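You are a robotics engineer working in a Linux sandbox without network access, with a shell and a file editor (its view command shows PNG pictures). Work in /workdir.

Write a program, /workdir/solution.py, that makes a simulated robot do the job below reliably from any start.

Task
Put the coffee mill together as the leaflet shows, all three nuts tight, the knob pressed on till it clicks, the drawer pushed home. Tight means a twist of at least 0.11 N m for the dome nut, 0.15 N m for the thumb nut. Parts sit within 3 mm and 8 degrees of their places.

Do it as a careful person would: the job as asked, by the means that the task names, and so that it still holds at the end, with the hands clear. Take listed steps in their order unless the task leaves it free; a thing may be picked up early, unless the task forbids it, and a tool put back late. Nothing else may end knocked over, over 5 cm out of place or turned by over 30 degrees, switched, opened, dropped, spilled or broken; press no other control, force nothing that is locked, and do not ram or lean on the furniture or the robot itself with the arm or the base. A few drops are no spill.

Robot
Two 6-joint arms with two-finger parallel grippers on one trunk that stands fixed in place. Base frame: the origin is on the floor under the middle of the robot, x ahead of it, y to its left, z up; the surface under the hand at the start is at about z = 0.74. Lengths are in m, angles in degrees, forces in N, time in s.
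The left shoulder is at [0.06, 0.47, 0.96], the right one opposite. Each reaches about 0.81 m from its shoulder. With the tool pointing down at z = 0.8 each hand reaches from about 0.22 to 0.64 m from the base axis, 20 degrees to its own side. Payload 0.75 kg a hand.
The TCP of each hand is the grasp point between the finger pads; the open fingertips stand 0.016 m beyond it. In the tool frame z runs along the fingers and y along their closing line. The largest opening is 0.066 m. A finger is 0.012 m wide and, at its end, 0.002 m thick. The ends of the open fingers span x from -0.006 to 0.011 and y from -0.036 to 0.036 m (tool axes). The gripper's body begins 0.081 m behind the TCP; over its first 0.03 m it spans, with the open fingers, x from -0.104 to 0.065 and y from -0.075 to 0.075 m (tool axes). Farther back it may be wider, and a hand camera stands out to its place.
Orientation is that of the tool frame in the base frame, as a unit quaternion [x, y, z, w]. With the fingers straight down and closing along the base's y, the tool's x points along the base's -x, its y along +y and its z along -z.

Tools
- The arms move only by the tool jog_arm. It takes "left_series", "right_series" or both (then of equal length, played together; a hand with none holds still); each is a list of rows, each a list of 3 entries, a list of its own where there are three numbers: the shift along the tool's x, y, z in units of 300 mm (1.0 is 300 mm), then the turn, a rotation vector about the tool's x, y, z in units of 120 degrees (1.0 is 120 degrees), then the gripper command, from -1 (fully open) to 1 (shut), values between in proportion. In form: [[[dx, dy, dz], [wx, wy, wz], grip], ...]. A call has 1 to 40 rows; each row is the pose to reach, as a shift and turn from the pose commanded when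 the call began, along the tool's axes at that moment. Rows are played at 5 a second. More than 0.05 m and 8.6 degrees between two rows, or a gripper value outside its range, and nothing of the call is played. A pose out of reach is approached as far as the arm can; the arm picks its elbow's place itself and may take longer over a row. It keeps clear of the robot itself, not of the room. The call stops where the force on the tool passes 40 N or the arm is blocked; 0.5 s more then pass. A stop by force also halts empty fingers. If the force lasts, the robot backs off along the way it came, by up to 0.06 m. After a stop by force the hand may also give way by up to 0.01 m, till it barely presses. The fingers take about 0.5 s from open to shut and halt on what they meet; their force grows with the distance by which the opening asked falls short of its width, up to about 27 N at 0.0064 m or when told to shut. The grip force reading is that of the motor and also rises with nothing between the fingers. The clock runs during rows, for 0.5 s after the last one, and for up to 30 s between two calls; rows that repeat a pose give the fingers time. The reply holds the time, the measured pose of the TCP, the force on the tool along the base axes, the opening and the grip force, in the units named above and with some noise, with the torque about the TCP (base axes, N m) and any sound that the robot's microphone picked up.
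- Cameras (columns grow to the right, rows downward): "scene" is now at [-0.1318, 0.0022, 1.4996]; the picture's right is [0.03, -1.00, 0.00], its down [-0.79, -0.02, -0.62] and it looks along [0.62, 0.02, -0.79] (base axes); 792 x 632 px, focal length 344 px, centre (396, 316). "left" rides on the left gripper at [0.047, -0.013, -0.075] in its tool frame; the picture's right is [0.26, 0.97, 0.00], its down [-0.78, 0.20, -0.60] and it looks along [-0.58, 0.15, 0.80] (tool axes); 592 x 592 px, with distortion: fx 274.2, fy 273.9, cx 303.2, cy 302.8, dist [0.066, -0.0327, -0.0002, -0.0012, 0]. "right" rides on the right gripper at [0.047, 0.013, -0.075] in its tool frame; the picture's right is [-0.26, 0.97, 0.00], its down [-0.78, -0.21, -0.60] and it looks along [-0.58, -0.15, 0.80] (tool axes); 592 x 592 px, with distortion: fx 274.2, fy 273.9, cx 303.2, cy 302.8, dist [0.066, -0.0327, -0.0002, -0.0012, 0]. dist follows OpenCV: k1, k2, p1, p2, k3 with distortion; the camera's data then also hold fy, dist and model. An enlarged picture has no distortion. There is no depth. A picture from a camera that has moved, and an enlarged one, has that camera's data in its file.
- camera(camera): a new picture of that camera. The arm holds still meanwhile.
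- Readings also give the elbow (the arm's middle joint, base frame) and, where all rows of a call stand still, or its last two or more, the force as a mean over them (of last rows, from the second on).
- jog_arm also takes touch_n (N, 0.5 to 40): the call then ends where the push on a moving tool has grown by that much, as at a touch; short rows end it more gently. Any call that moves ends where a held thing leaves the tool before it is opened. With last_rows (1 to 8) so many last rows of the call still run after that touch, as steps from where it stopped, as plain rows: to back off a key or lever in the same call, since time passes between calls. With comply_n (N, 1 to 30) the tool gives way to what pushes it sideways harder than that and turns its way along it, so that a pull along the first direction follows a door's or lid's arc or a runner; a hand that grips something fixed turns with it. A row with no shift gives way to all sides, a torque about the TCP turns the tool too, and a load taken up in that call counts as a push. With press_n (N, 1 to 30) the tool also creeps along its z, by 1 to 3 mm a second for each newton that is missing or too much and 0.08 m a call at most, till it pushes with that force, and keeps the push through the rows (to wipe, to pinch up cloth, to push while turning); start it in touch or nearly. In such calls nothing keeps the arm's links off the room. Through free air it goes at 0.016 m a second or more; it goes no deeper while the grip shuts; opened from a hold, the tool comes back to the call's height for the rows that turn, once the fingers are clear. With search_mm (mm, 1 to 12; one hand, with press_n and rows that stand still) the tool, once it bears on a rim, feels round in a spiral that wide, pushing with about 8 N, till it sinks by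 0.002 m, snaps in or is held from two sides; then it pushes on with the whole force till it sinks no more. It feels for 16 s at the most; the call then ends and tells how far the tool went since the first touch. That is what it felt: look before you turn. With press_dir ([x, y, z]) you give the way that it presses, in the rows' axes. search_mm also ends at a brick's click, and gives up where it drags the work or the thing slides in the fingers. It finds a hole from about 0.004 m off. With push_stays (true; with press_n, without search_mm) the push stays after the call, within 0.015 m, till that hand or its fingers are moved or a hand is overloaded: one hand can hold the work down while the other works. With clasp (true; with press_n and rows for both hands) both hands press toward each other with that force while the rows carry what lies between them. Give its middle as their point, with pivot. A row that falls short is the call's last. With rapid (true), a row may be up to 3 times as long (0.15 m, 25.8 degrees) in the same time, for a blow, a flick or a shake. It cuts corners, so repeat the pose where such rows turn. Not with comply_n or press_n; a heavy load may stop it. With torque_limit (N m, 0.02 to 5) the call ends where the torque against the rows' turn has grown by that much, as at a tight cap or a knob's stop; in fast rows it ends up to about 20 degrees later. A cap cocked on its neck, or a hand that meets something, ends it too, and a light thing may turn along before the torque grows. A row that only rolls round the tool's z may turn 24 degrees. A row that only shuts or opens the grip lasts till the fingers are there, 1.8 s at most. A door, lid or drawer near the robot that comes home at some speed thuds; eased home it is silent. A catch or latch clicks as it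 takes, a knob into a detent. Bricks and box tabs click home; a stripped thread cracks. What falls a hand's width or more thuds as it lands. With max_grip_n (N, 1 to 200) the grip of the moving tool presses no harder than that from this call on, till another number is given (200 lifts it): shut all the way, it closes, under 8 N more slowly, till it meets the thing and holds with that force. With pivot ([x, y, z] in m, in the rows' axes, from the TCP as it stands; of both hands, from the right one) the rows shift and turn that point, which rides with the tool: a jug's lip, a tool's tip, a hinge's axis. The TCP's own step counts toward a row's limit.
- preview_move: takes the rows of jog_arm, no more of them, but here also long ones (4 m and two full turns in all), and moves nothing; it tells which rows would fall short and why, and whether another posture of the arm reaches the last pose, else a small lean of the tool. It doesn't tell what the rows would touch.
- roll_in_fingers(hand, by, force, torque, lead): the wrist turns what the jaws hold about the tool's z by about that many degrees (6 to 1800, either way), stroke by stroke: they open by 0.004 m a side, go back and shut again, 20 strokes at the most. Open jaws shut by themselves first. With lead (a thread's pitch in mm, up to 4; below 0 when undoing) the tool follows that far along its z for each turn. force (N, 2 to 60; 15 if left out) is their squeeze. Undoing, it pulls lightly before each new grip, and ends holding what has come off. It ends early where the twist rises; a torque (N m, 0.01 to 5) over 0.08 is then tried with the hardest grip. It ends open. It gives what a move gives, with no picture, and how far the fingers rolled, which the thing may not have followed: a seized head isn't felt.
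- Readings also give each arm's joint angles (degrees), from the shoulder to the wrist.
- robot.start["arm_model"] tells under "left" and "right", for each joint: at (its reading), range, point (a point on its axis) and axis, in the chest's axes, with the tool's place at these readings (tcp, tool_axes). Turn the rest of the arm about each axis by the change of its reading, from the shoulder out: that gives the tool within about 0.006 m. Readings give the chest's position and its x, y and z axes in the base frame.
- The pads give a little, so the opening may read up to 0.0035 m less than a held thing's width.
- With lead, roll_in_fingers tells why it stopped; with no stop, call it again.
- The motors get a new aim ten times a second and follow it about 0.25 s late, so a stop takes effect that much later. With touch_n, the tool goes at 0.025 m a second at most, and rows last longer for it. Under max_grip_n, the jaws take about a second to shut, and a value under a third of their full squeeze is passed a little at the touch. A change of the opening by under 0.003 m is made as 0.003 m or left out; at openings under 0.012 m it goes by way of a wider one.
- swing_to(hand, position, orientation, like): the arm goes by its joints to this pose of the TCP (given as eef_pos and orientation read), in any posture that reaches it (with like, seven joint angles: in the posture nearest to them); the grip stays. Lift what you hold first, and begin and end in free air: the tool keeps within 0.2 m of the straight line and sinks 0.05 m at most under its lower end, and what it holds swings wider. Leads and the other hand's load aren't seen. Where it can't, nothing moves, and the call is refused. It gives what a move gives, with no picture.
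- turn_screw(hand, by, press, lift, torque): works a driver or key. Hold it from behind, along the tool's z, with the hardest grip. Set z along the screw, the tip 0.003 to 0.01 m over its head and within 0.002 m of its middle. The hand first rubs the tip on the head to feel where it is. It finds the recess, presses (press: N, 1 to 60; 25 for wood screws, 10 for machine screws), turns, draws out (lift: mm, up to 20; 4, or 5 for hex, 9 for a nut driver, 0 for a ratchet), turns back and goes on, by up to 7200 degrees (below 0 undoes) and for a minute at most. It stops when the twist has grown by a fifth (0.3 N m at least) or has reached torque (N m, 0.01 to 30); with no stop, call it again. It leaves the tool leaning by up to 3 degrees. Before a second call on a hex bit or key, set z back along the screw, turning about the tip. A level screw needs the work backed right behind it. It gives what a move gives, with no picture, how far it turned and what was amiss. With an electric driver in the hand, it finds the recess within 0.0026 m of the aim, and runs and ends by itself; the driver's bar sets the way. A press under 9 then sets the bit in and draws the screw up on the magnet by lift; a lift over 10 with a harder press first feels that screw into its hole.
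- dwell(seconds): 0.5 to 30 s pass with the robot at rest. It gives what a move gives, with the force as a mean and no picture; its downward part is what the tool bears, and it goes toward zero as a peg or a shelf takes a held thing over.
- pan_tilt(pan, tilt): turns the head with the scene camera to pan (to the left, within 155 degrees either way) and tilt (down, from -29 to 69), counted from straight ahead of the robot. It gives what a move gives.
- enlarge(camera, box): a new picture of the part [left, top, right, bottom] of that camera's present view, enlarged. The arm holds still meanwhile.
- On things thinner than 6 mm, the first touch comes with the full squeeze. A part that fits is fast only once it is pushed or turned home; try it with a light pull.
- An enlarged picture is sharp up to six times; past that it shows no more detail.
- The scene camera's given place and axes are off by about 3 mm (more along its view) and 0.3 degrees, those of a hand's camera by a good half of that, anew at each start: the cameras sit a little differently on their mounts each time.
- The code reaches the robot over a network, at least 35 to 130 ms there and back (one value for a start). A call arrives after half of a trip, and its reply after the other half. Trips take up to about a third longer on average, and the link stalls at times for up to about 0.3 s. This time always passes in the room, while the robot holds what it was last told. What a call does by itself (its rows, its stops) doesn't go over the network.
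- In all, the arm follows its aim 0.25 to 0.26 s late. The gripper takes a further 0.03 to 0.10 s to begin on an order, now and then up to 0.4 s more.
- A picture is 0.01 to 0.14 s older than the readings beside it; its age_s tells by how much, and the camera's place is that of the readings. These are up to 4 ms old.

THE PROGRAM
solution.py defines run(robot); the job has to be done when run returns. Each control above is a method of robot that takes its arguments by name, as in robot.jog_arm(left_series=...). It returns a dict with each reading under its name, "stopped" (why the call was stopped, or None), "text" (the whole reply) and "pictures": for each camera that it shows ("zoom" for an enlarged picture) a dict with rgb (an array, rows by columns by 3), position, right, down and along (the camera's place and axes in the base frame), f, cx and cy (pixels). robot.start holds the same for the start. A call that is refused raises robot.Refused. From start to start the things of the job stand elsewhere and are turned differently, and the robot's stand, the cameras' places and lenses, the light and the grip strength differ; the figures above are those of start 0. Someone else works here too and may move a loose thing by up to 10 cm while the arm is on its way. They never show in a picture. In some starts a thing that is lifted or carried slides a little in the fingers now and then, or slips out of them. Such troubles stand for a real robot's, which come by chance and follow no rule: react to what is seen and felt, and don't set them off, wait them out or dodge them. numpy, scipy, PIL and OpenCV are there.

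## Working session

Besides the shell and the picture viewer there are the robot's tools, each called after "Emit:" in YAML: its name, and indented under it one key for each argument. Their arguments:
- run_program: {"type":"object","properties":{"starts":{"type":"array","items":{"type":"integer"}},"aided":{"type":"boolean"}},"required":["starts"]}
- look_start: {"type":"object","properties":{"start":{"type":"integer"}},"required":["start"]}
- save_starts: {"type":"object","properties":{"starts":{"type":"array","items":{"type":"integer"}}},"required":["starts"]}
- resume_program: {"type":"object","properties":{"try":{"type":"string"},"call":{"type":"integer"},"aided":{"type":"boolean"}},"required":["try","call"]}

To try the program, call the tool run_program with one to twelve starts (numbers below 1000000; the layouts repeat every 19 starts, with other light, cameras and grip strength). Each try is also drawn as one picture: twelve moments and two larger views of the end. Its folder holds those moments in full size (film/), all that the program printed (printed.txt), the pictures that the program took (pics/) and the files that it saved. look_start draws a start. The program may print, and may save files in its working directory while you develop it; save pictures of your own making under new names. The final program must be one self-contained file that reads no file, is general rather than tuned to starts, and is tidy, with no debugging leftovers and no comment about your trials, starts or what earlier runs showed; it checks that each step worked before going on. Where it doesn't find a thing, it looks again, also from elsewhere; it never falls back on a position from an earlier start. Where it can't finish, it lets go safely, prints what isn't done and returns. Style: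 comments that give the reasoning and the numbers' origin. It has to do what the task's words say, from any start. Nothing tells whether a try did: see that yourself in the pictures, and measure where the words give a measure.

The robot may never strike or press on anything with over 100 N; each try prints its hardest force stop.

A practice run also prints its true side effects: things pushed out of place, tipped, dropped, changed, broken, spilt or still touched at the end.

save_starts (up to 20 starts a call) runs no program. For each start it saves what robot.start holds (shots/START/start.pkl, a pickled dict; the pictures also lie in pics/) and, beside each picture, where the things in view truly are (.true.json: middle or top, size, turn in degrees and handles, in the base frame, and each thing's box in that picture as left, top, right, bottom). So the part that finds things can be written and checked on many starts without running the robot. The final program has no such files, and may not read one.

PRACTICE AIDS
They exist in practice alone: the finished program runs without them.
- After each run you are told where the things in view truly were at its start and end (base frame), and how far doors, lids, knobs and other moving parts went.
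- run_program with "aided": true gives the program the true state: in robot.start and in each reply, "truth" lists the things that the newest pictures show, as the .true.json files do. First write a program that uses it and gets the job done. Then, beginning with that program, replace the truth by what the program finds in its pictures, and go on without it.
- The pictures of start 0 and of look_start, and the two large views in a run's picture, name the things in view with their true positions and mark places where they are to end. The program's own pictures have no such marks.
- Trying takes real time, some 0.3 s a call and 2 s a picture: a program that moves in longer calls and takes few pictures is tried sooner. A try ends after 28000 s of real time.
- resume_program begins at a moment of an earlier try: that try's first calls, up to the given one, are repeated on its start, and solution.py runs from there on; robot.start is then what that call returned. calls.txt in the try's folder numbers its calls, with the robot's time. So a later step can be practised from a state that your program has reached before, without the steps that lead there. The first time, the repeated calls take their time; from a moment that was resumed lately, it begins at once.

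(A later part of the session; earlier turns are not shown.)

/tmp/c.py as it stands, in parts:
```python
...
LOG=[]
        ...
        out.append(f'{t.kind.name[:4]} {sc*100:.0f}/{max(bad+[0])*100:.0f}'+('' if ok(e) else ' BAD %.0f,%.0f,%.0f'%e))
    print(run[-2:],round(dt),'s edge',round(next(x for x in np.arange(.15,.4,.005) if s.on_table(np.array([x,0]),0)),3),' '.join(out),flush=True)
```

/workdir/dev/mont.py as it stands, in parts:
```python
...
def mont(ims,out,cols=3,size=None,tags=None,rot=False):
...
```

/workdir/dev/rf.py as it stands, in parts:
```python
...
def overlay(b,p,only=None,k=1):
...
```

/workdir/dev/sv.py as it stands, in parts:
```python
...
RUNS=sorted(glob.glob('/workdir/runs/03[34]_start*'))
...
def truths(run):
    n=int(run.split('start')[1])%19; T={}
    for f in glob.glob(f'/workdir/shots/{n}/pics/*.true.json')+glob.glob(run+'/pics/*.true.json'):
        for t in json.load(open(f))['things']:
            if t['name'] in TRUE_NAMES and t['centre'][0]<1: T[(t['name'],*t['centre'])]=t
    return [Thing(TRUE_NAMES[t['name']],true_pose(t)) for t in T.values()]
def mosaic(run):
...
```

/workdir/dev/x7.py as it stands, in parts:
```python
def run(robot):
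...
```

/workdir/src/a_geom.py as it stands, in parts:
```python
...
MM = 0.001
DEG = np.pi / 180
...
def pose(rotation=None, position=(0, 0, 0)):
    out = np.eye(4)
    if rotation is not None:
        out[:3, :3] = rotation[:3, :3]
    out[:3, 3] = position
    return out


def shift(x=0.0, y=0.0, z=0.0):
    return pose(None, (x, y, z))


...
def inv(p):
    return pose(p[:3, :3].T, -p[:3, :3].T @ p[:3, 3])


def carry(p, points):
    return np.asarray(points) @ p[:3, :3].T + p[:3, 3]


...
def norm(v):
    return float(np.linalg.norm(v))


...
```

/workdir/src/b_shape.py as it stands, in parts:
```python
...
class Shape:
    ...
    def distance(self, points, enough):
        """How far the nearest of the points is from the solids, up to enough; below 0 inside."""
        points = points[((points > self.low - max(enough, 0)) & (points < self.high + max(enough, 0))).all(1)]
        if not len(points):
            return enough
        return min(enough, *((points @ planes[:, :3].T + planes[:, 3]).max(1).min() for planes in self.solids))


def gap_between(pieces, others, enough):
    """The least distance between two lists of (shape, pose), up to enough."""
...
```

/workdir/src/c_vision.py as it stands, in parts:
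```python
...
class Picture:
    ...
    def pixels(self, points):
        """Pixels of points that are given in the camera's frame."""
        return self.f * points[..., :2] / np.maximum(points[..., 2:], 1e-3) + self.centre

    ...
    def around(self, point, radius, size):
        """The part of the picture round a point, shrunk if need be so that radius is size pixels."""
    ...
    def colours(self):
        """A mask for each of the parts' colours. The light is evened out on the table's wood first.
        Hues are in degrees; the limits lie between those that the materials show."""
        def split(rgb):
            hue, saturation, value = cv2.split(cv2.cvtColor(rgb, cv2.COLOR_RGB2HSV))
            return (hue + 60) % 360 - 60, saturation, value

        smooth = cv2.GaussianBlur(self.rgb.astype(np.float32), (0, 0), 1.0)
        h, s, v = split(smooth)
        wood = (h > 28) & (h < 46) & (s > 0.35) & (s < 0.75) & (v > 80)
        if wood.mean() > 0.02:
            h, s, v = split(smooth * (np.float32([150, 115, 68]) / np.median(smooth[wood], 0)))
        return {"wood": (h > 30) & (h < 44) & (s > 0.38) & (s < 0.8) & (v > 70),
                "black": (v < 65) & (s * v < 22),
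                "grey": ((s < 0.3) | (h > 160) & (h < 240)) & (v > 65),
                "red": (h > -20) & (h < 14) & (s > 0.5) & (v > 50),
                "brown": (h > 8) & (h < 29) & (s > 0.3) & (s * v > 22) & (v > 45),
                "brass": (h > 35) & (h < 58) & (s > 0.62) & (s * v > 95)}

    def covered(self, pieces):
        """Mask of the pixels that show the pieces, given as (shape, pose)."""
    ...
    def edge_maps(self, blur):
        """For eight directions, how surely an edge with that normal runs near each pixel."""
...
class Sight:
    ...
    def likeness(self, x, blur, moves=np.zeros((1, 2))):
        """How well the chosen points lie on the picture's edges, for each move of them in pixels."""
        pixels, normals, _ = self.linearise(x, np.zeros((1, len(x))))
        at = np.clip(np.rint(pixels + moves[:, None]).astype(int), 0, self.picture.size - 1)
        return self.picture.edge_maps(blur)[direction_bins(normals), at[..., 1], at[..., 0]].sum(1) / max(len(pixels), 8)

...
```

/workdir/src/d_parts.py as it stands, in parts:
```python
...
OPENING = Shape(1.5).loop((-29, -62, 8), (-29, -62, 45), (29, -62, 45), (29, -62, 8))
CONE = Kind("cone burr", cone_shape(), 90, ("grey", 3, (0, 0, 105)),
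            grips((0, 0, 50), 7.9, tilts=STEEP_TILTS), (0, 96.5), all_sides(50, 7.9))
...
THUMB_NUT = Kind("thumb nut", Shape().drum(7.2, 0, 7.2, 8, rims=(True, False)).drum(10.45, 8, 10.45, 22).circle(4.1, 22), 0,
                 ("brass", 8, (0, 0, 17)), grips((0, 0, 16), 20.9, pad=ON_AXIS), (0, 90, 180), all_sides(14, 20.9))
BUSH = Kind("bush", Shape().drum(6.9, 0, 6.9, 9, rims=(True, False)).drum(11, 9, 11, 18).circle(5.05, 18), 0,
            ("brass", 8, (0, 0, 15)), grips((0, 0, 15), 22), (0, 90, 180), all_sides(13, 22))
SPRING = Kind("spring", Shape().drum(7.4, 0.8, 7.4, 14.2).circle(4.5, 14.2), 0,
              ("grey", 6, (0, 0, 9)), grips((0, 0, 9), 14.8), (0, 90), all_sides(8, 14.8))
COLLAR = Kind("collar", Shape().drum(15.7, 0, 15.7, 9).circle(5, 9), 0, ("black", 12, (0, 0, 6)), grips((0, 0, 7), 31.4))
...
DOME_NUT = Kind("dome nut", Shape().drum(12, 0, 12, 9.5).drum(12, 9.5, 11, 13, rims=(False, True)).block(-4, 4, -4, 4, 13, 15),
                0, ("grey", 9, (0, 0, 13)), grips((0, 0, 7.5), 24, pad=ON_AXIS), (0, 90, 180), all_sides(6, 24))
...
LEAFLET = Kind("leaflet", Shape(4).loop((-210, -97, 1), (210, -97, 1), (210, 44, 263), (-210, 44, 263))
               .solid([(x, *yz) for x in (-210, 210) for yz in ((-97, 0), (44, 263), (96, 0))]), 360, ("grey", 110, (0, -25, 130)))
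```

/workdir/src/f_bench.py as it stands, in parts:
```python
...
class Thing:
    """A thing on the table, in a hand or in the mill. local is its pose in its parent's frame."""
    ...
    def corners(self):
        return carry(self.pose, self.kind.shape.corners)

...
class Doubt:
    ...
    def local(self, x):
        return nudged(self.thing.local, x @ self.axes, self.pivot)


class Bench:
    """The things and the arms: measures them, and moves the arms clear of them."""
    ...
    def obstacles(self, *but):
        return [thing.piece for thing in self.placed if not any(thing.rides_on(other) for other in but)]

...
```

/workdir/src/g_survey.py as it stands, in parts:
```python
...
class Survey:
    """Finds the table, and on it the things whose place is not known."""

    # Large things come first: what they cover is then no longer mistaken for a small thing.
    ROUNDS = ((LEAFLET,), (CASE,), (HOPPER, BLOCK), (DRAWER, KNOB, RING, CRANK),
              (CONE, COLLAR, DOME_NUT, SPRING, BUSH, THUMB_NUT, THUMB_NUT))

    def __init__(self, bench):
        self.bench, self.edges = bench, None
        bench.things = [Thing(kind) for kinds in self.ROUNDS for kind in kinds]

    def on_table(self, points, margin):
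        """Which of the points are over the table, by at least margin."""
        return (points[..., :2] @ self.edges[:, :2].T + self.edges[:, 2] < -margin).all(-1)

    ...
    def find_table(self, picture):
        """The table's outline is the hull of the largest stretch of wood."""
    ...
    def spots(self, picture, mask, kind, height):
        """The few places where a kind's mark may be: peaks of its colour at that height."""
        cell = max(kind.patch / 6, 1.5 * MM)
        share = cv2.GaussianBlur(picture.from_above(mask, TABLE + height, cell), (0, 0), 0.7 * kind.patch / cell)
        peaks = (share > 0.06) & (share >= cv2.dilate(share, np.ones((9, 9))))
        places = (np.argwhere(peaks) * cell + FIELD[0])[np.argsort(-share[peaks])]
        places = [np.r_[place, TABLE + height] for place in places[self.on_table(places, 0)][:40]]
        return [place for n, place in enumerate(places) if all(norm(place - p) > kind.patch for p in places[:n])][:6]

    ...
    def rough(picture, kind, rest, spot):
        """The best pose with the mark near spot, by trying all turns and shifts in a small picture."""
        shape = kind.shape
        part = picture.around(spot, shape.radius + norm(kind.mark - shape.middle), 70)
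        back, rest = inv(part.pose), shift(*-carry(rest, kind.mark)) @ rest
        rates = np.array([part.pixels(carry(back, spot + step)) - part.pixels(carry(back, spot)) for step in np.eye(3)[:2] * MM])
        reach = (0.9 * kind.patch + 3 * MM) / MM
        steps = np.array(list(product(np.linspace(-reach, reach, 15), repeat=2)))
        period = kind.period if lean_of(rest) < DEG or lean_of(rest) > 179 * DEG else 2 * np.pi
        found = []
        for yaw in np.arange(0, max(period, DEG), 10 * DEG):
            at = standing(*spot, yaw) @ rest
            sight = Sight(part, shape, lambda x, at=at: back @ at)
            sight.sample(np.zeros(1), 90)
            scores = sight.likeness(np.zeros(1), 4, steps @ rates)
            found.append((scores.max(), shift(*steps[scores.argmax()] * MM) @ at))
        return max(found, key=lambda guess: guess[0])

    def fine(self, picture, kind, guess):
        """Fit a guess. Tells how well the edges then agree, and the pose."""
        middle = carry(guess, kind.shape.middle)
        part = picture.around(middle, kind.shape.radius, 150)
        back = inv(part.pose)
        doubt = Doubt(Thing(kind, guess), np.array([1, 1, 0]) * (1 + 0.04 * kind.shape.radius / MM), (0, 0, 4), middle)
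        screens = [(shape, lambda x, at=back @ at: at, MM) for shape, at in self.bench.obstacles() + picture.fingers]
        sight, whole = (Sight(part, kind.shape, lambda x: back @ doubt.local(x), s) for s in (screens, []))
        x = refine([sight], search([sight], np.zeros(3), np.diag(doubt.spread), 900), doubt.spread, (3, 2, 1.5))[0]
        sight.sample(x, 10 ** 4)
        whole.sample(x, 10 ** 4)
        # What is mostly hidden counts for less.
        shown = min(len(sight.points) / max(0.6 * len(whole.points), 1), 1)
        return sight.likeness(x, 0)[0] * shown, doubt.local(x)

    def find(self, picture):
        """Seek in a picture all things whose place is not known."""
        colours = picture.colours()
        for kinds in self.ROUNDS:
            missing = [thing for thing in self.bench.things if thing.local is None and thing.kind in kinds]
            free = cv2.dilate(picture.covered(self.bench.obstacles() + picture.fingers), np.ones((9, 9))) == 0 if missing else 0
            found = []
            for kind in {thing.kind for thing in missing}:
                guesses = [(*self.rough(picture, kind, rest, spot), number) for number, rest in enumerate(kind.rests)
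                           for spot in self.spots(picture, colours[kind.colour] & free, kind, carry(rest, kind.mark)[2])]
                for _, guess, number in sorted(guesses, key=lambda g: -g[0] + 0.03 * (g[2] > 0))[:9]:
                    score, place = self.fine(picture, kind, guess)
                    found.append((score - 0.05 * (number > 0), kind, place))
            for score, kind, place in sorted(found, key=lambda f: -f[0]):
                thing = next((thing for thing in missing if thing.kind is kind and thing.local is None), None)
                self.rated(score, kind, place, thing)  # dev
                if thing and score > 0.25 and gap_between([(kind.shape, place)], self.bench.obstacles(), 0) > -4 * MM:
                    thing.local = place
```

View /tmp/a.png

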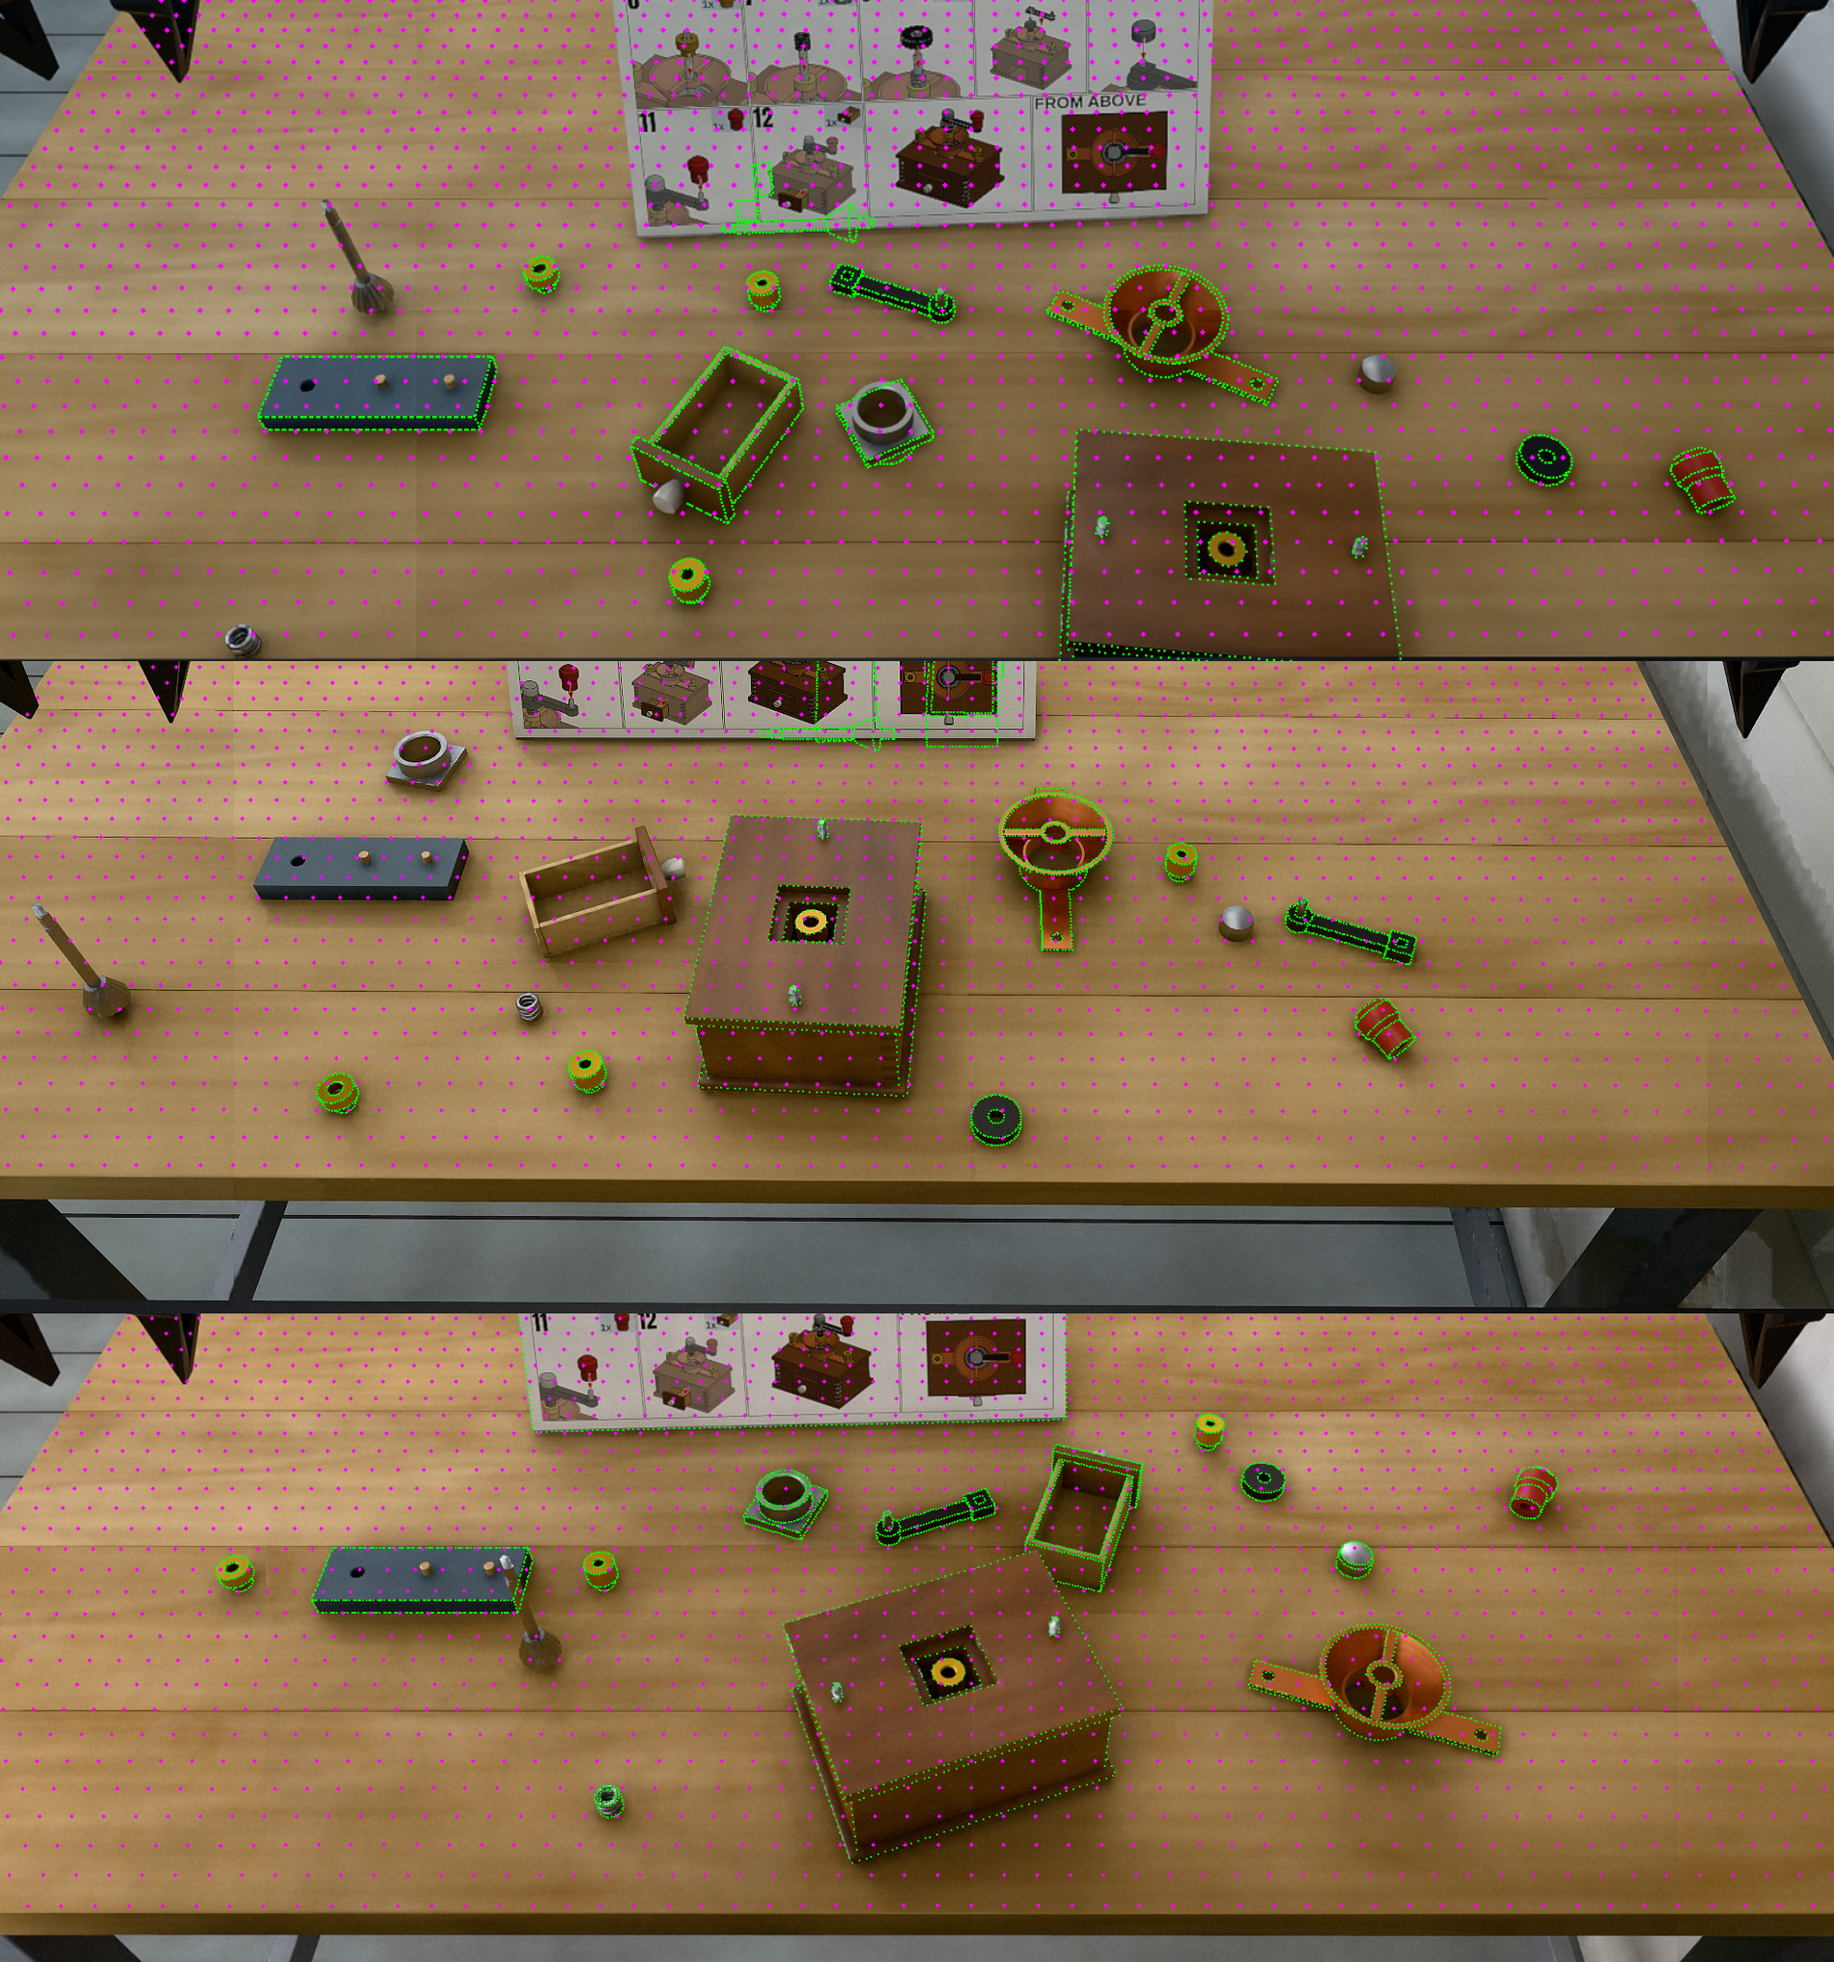

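```bash
cd /workdir; cat > dev/ed.py <<'E'
def sub(f,a,b):
    f='/workdir/src/'+f if '/' not in f else f
    s=open(f).read(); assert s.count(a)==1,(f,s.count(a),a); open(f,'w').write(s.replace(a,b))
E
python - <<'E'
exec(open('/workdir/dev/ed.py').read())
sub('c_vision.py','''        return {"wood":''','''        return {"dull": (s * v < 0.72 * cv2.blur(s * v, (81, 81))) | (v < 0.8 * cv2.blur(v, (81, 81))),
                "wood":''')
sub('d_parts.py','("grey", 3, (0, 0, 105))','("dull", 10, (0, 0, 20))')
sub('g_survey.py','''        for yaw in np.arange(0, max(period, DEG), 10 * DEG):
''','''        # The leaflet faces the robot.
        for yaw in np.arange(-150, -29, 5) * DEG if kind is LEAFLET else np.arange(0, max(period, DEG), 10 * DEG):
''')
sub('g_survey.py','''        # What is mostly hidden counts for less.
        shown = min(len(sight.points) / max(0.6 * len(whole.points), 1), 1)
        return sight.likeness(x, 0)[0] * shown, doubt.local(x)
''','''        # What is mostly hidden counts for less, and so does what leaves clear edges unexplained.
        shown = min(len(sight.points) / max(0.6 * len(whole.points), 1), 1)
        drawn = np.zeros(part.rgb.shape[:2], np.uint8)
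        drawn[tuple(np.rint(part.pixels(carry(sight.place(x), sight.points))).astype(int).T[::-1])] = 1
        edges = part.edge_maps(0).max(0) ** 4 * cv2.dilate(part.covered([(kind.shape, doubt.local(x))]), np.ones((13, 13)))
        explained = (edges * cv2.dilate(drawn, np.ones((5, 5)))).sum() / (edges.sum() + 1e-6)
        return sight.likeness(x, 0)[0] * shown * (0.5 + 0.5 * explained), doubt.local(x)
''')
sub('g_survey.py','score > 0.25','score > 0.2')
sub('/tmp/c.py','e[0]<11','e[0]<16')
sub('/tmp/c.py',"    print(run[-2:]","""    br=[t for t in T if t.kind in (BUSH,THUMB_NUT)]
    out.append('| '+' '.join(t.kind.name[0]+':'+'/'.join('%.0f'%(100*max([0]+[l[0] for l in LOG if l[1] is k and norm(l[2][:3,3]-t.pose[:3,3])<.02])) for k in (BUSH,THUMB_NUT)) for t in br))
    print(run[-2:]""")
E
python /tmp/c.py
```

```text
19 8 s edge 0.235 leaf 36/0 case 57/8 hopp 65/13 part 76/33 draw 61/13 knob 57/35 ring 66/38 cran 69/25 cone 43/43 BAD 54,96,0 coll 77/15 dome 60/53 spri 51/28 bush 67/48 thum 66/60 thum 60/60 BAD 238,0,0 | b:67/60 t:48/66
20 9 s edge 0.24 leaf 45/0 case 44/11 hopp 63/18 part 67/0 draw 55/14 knob 41/27 ring 60/28 cran 62/19 cone 26/26 BAD 509,96,0 coll 72/13 dome 54/47 spri 59/30 bush 67/44 thum 65/58 thum 64/58 | b:67/58 t:43/64 t:44/65
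21 11 s edge 0.25 leaf 36/0 case 57/19 hopp 66/14 part 75/0 draw 55/7 knob 50/28 ring 69/42 cran 72/19 cone 30/30 BAD 523,96,0 coll 76/10 dome 61/48 spri 53/35 bush 68/64 thum 76/58 thum 70/58 | b:68/58 t:64/76 t:56/70
22 11 s edge 0.245 leaf 34/0 case 53/17 hopp 68/14 part 78/23 draw 62/16 knob 48/23 ring 70/43 cran 69/21 cone 37/37 BAD 59,96,0 coll 73/17 dome 65/54 spri 49/39 bush 67/61 thum 77/59 thum 66/59 | b:67/59 t:61/77 t:47/66
23 8 s edge 0.2 leaf 36/25 case 47/12 hopp 66/17 part 76/0 draw 57/14 knob 41/22 ring 66/41 cran 68/20 cone 24/0 coll 73/18 dome 59/54 spri 63/36 bush 73/60 thum 74/67 thum 71/67 | b:73/67 t:53/71 t:60/74
24 9 s edge 0.2 leaf 33/17 case 52/18 hopp 66/13 part 74/49 draw 49/12 knob 42/15 ring 62/30 cran 69/20 cone 28/28 BAD 581,107,0 coll 70/15 dome 56/42 spring MISSING bush 74/51 thum 73/65 thum 66/65 | b:74/65 t:51/73 t:46/66
25 7 s edge 0.295 leaf 44/0 case 56/56 BAD 7,0,-180 hopp 70/12 part 74/0 draw 54/11 knob 40/20 ring 69/27 cran 69/18 cone 32/32 BAD 63,96,0 coll 73/19 dome 58/44 spri 60/36 bush 73/58 thum 75/65 thum 70/65 | b:73/65 t:58/75 t:54/70
26 7 s edge 0.215 leaf 33/8 case 48/9 hopp 59/15 part 68/0 draw 47/10 knob 39/20 ring 59/30 cran 65/14 cone 26/26 BAD 459,96,0 coll 71/12 dome 55/39 spri 48/30 bush 71/48 thum 64/60 thum 60/60 BAD 260,0,0 | b:71/60 t:42/56 t:48/64
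27 7 s edge 0.245 leaf 45/0 case 57/57 BAD 3,0,179 hopp 66/16 part 76/24 draw 58/12 knob 55/31 ring 69/43 cran 72/19 cone 37/37 BAD 546,0,39 coll 74/10 dome 57/46 spri 51/0 bush 68/52 thum 68/67 thum 65/67 | b:68/67 t:50/65 t:52/68
28 6 s edge 0.24 leaf 36/0 case 57/11 hopp 70/13 part 78/31 draw 61/10 knob 37/21 ring 67/35 cran 73/23 cone 41/41 BAD 54,96,0 coll 79/16 dome 60/46 spri 67/38 bush 75/60 thum 78/64 thum 76/64 | b:75/64 t:60/78 t:54/76
29 7 s edge 0.245 leaf 41/0 case 51/15 hopp 68/16 part 79/21 draw 55/12 knob 44/24 ring 72/38 cran 71/10 cone 39/39 BAD 50,96,0 coll 72/16 dome 54/38 spri 63/38 bush 72/55 thum 70/66 thum 66/66 BAD 108,0,0 | b:72/66 t:45/59 t:55/70
30 7 s edge 0.29 leaf 47/0 case 53/14 hopp 68/19 part 75/0 draw 53/9 knob 46/23 ring 65/37 cran 72/17 cone 34/34 BAD 563,96,0 coll 73/11 dome 57/49 spri 57/40 bush 72/60 thum 73/67 thum 67/67 BAD 117,0,0 | b:72/67 t:51/61 t:60/73
31 6 s edge 0.25 leaf 35/0 case 62/17 hopp 70/15 part 76/21 draw 66/12 knob 44/26 ring 64/33 cran 72/24 cone 38/38 BAD 60,96,0 coll 76/17 dome 62/56 spri 50/36 bush 72/67 thum 74/68 thum 73/68 | b:72/68 t:62/73 t:67/74
```

```bash
cd /workdir; cat > /tmp/d.py <<'E'
exec(open('/workdir/dev/sv.py').read())
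ims=[];tags=[]
for run in [RUNS[int(i)] for i in sys.argv[1:]]:
    p=mosaic(run); b=Bench.__new__(Bench); s=Survey(b); s.find_table(p)
    t=[t for t in truths(run) if t.kind is CONE][0]
    best=max([s.fine(p,CONE,shift(x*MM,y*MM)@t.pose) for x in (-8,-4,0,4,8) for y in (-4,0,4)],key=lambda f:f[0])
    part=p.around(t.corners.mean(0),.04,150); b.things=[Thing(CONE,best[1])]
    ims+=[overlay(b,part,k=2),cv2.resize((np.dstack([part.edge_maps(0).max(0)]*3)*255).astype(np.uint8),None,fx=2,fy=2),cv2.resize(np.dstack([p.colours()['dull']*np.uint8(255)]*3),None,fx=.3,fy=.3)]; tags+=[round(best[0],2)]*3
mont(ims,'/tmp/a.png',6,size=330,tags=tags)
E
python /tmp/d.py 0 1 2 3 6 7
```

```text
(no output)
```

View /tmp/a.png

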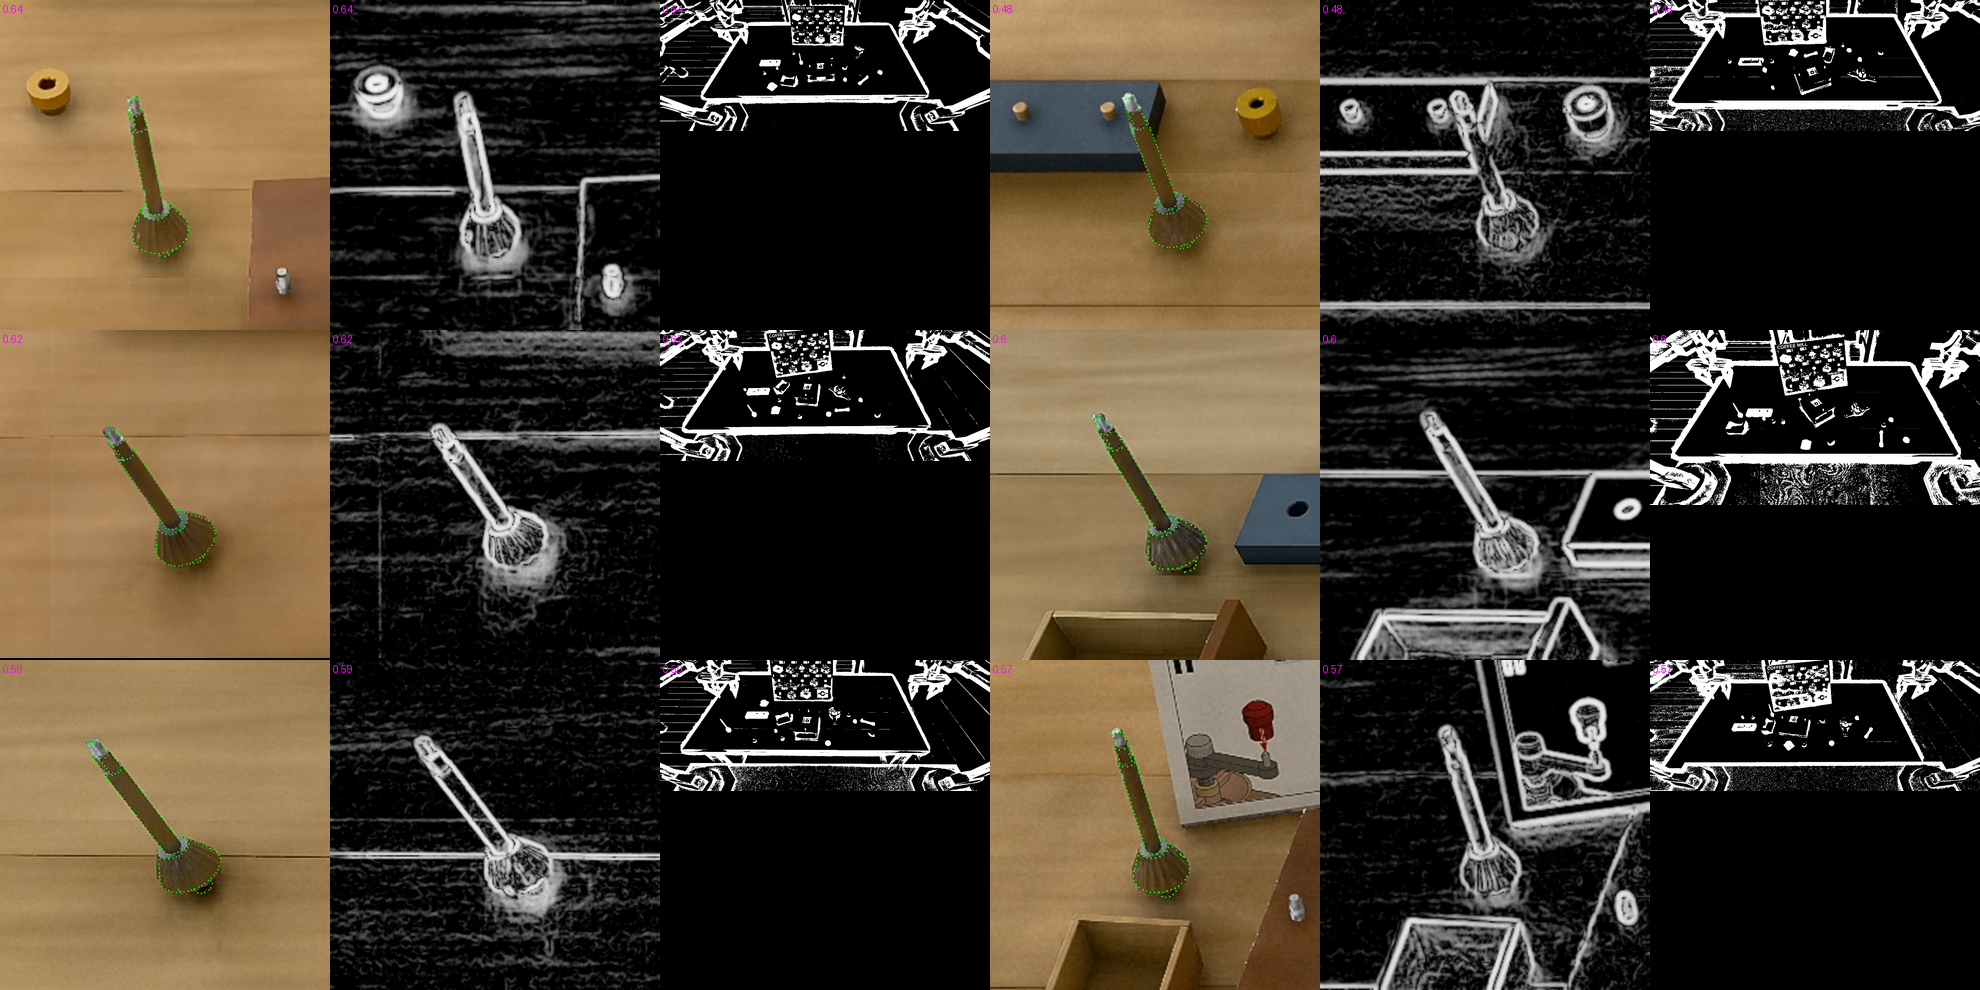

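```bash
cd /workdir; python - <<'E'
exec(open('/workdir/dev/ed.py').read())
sub('g_survey.py','places[self.on_table(places, 0)][:40]','places[self.on_table(places, 0.012)][:40]')
sub('g_survey.py','''                if thing and score > 0.2 and gap_between([(kind.shape, place)], self.bench.obstacles(), 0) > -4 * MM:
''','''                middle = carry(place, [kind.shape.middle])
                if thing and score > 0.2 and all(shape.distance(carry(inv(at), middle), 1) > 0 for shape, at in self.bench.obstacles()):
''')
E
cat > /tmp/d.py <<'E'
exec(open('/workdir/dev/sv.py').read())
for run in [RUNS[int(i)] for i in sys.argv[1:]]:
    p=mosaic(run); b=Bench.__new__(Bench); s=Survey(b); s.find_table(p)
    T=truths(run); t=[t for t in T if t.kind is CONE][0]; print(t.pose[:3,3]/MM)
    b.things=[o for o in T if o.kind.shape.radius>.03 and o is not t]
    free=cv2.dilate(p.covered(b.obstacles()),np.ones((9,9)))==0
    for sp in s.spots(p,p.colours()['dull']&free,CONE,.02):
        sc,g=s.rough(p,CONE,CONE.rests[0],sp); print(sp/MM,round(sc,2),g[:3,3]/MM,round(s.fine(p,CONE,g)[0],2))
    sc,g=s.rough(p,CONE,CONE.rests[0],carry(t.pose,CONE.mark)); print('true',round(sc,2),g[:3,3]/MM,round(s.fine(p,CONE,g)[0],2))
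E
python /tmp/d.py 0 3
```

```text
[498. 165. 740.]
[718.3  31.7 760. ] 0.44 [725.2  19.7 740. ] 0.17
[756.7 680.  760. ] 0.47 [765.2 683.4 740. ] 0.14
[733.3  58.3 760. ] 0.36 [745.3  60.  740. ] 0.11
[680. -80. 760.] 0.33 [688.6 -68.  740. ] 0.15
[696.7 -80.  760. ] 0.39 [708.7 -81.7 740. ] 0.14
[ 675.  -131.7  760. ] 0.47 [ 678.4 -143.7  740. ] 0.27
true 0.68 [486.  171.9 740. ] 0.59
[476. 489. 740.]
[808.3 688.3 760. ] 0.36 [799.8 678.  740. ] 0.11
[813.3 710.  760. ] 0.41 [809.9 718.6 740. ] 0.15
[736.7  48.3 760. ] 0.41 [748.7  41.5 740. ] 0.16
[726.7 -58.3 760. ] 0.34 [730.1 -51.5 740. ] 0.14
[745.   71.7 760. ] 0.39 [757.   83.7 740. ] 0.11
[ 735.  -108.3  760. ] 0.47 [738.4 -96.3 740. ] 0.18
true 0.71 [472.6 490.7 740. ] 0.55
```

```bash
cd /workdir; python - <<'E'
exec(open('/workdir/dev/ed.py').read())
sub('g_survey.py','''              (CONE, COLLAR, DOME_NUT, SPRING, BUSH, THUMB_NUT, THUMB_NUT))''','''              (COLLAR, DOME_NUT, SPRING, BUSH, THUMB_NUT, THUMB_NUT), (CONE,))''')
sub('g_survey.py','''for p in places[:n])][:6]''','''for p in places[:n])][:12 if kind is CONE else 6]''')
sub('g_survey.py','score > 0.2 and','score > (0.2 if kind is LEAFLET else 0.3) and')
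E
python /tmp/c.py | cut -d'|' -f1
```

```text
19 8 s edge 0.235 leaf 36/0 case 57/8 hopp 65/13 part 76/33 draw 61/13 knob 57/35 ring 66/38 cran 69/25 coll 77/15 dome 60/53 spri 51/28 bush 67/48 thum 66/60 thumb nut MISSING cone 61/61 BAD 12,0,-15 
20 8 s edge 0.24 leaf 45/0 case 44/11 hopp 63/18 part 67/0 draw 55/14 knob 41/27 ring 60/28 cran 62/19 coll 72/13 dome 54/47 spri 59/30 bush 67/44 thum 65/58 thum 64/58 cone 48/32 
21 8 s edge 0.25 leaf 36/0 case 57/19 hopp 66/14 part 75/0 draw 55/7 knob 50/28 ring 69/42 cran 72/19 coll 76/10 dome 61/48 spri 53/35 bush 68/64 thum 76/58 thum 70/58 cone 60/60 BAD 4,0,-12 
22 8 s edge 0.245 leaf 34/0 case 53/17 hopp 68/14 part 78/23 draw 62/16 knob 48/23 ring 70/43 cran 69/21 coll 73/17 dome 65/54 spri 49/39 bush 67/61 thum 77/59 thum 66/59 cone 58/58 BAD 4,0,-14 
23 8 s edge 0.2 leaf 36/25 case 47/12 hopp 66/17 part 76/0 draw 57/14 knob 41/22 ring 66/41 cran 68/17 coll 73/18 dome 59/54 spri 63/36 bush 73/60 thum 74/67 thum 71/67 cone 60/0 
24 9 s edge 0.2 leaf 33/17 case 52/18 hopp 66/13 part 74/21 draw 49/12 knob 42/15 ring 62/30 cran 69/20 coll 70/15 dome 56/42 spring MISSING bush 74/51 thum 73/65 thum 66/65 cone 44/44 BAD 8,99,0 
25 8 s edge 0.295 leaf 44/0 case 56/56 BAD 7,0,-180 hopp 70/12 part 74/0 draw 54/11 knob 40/20 ring 69/27 cran 69/18 coll 73/19 dome 58/44 spri 60/36 bush 73/58 thum 75/65 thum 70/65 cone 56/56 BAD 8,0,-26 
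26 9 s edge 0.215 leaf 33/8 case 48/9 hopp 59/15 part 68/0 draw 47/10 knob 39/20 ring 59/30 cran 65/14 coll 71/12 dome 55/39 spri 48/30 bush 71/48 thum 64/60 thum 56/60 cone 56/56 BAD 8,0,17 
27 8 s edge 0.245 leaf 45/0 case 57/57 BAD 3,0,179 hopp 66/16 part 76/24 draw 58/12 knob 55/31 ring 69/43 cran 72/19 coll 74/0 dome 57/46 spri 51/0 bush 68/52 thum 68/67 thum 65/67 cone 54/54 BAD 3,0,39 
28 7 s edge 0.24 leaf 36/0 case 57/11 hopp 70/13 part 78/31 draw 61/10 knob 37/21 ring 67/35 cran 73/23 coll 79/16 dome 60/46 spri 67/38 bush 75/60 thum 78/64 thum 76/64 cone 59/59 BAD 8,0,-36 
29 7 s edge 0.245 leaf 41/0 case 51/15 hopp 68/16 part 79/21 draw 55/12 knob 44/24 ring 72/38 cran 71/10 coll 72/20 dome 54/38 spri 63/38 bush 72/55 thum 70/66 thum 59/66 cone 63/63 BAD 4,0,30 
30 7 s edge 0.29 leaf 47/0 case 53/14 hopp 68/19 part 75/0 draw 53/9 knob 46/23 ring 65/37 cran 72/17 coll 73/11 dome 57/49 spri 57/40 bush 72/60 thum 73/67 thum 61/67 cone 52/52 BAD 6,0,14 
31 7 s edge 0.25 leaf 35/0 case 62/17 hopp 70/15 part 76/21 draw 66/12 knob 44/26 ring 64/33 cran 72/24 coll 76/17 dome 62/56 spri 50/36 bush 72/67 thum 74/68 thum 73/68 cone 57/57 BAD 5,0,42 
```

```bash
cd /workdir; grep -ho '"name": "cone burr"[^}]*' shots/5/pics/000_scene.true.json; cat > /tmp/d.py <<'E'
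exec(open('/workdir/dev/sv.py').read())
LOG=[]
Survey.rated=lambda self,*a:LOG.append(a)
p=mosaic(RUNS[5]); b=Bench.__new__(Bench); s=Survey(b); s.find_table(p); s.find(p)
print([(round(l[0],2),(l[2][:3,3]/MM).round()) for l in LOG if l[1] is SPRING])
Image.fromarray(overlay(b,p.around(np.array([.29,.35,.74]),.06,300),k=2)).save('/tmp/a.png')
E
python /tmp/d.py
```

```text
"name": "cone burr", "centre": [0.291, 0.321, 0.749], "size": [0.028, 0.028, 0.112], "yaw": -91.0, "tilt": 96, "foot_top_z": [0.724, 0.775], "box": [262, 367, 274, 412]
[(np.float32(0.21), array([ 328., -283.,  747.])), (np.float32(0.18), array([592., 256., 747.])), (np.float32(0.18), array([240., 322., 747.])), (np.float32(0.18), array([ 332., -277.,  739.])), (np.float32(0.17), array([322., 326., 747.])), (np.float32(0.15), array([323., 335., 739.])), (np.float32(0.14), array([261., 335., 747.])), (np.float32(0.13), array([295., 340., 747.])), (np.float32(0.12), array([588., 253., 739.]))]
```

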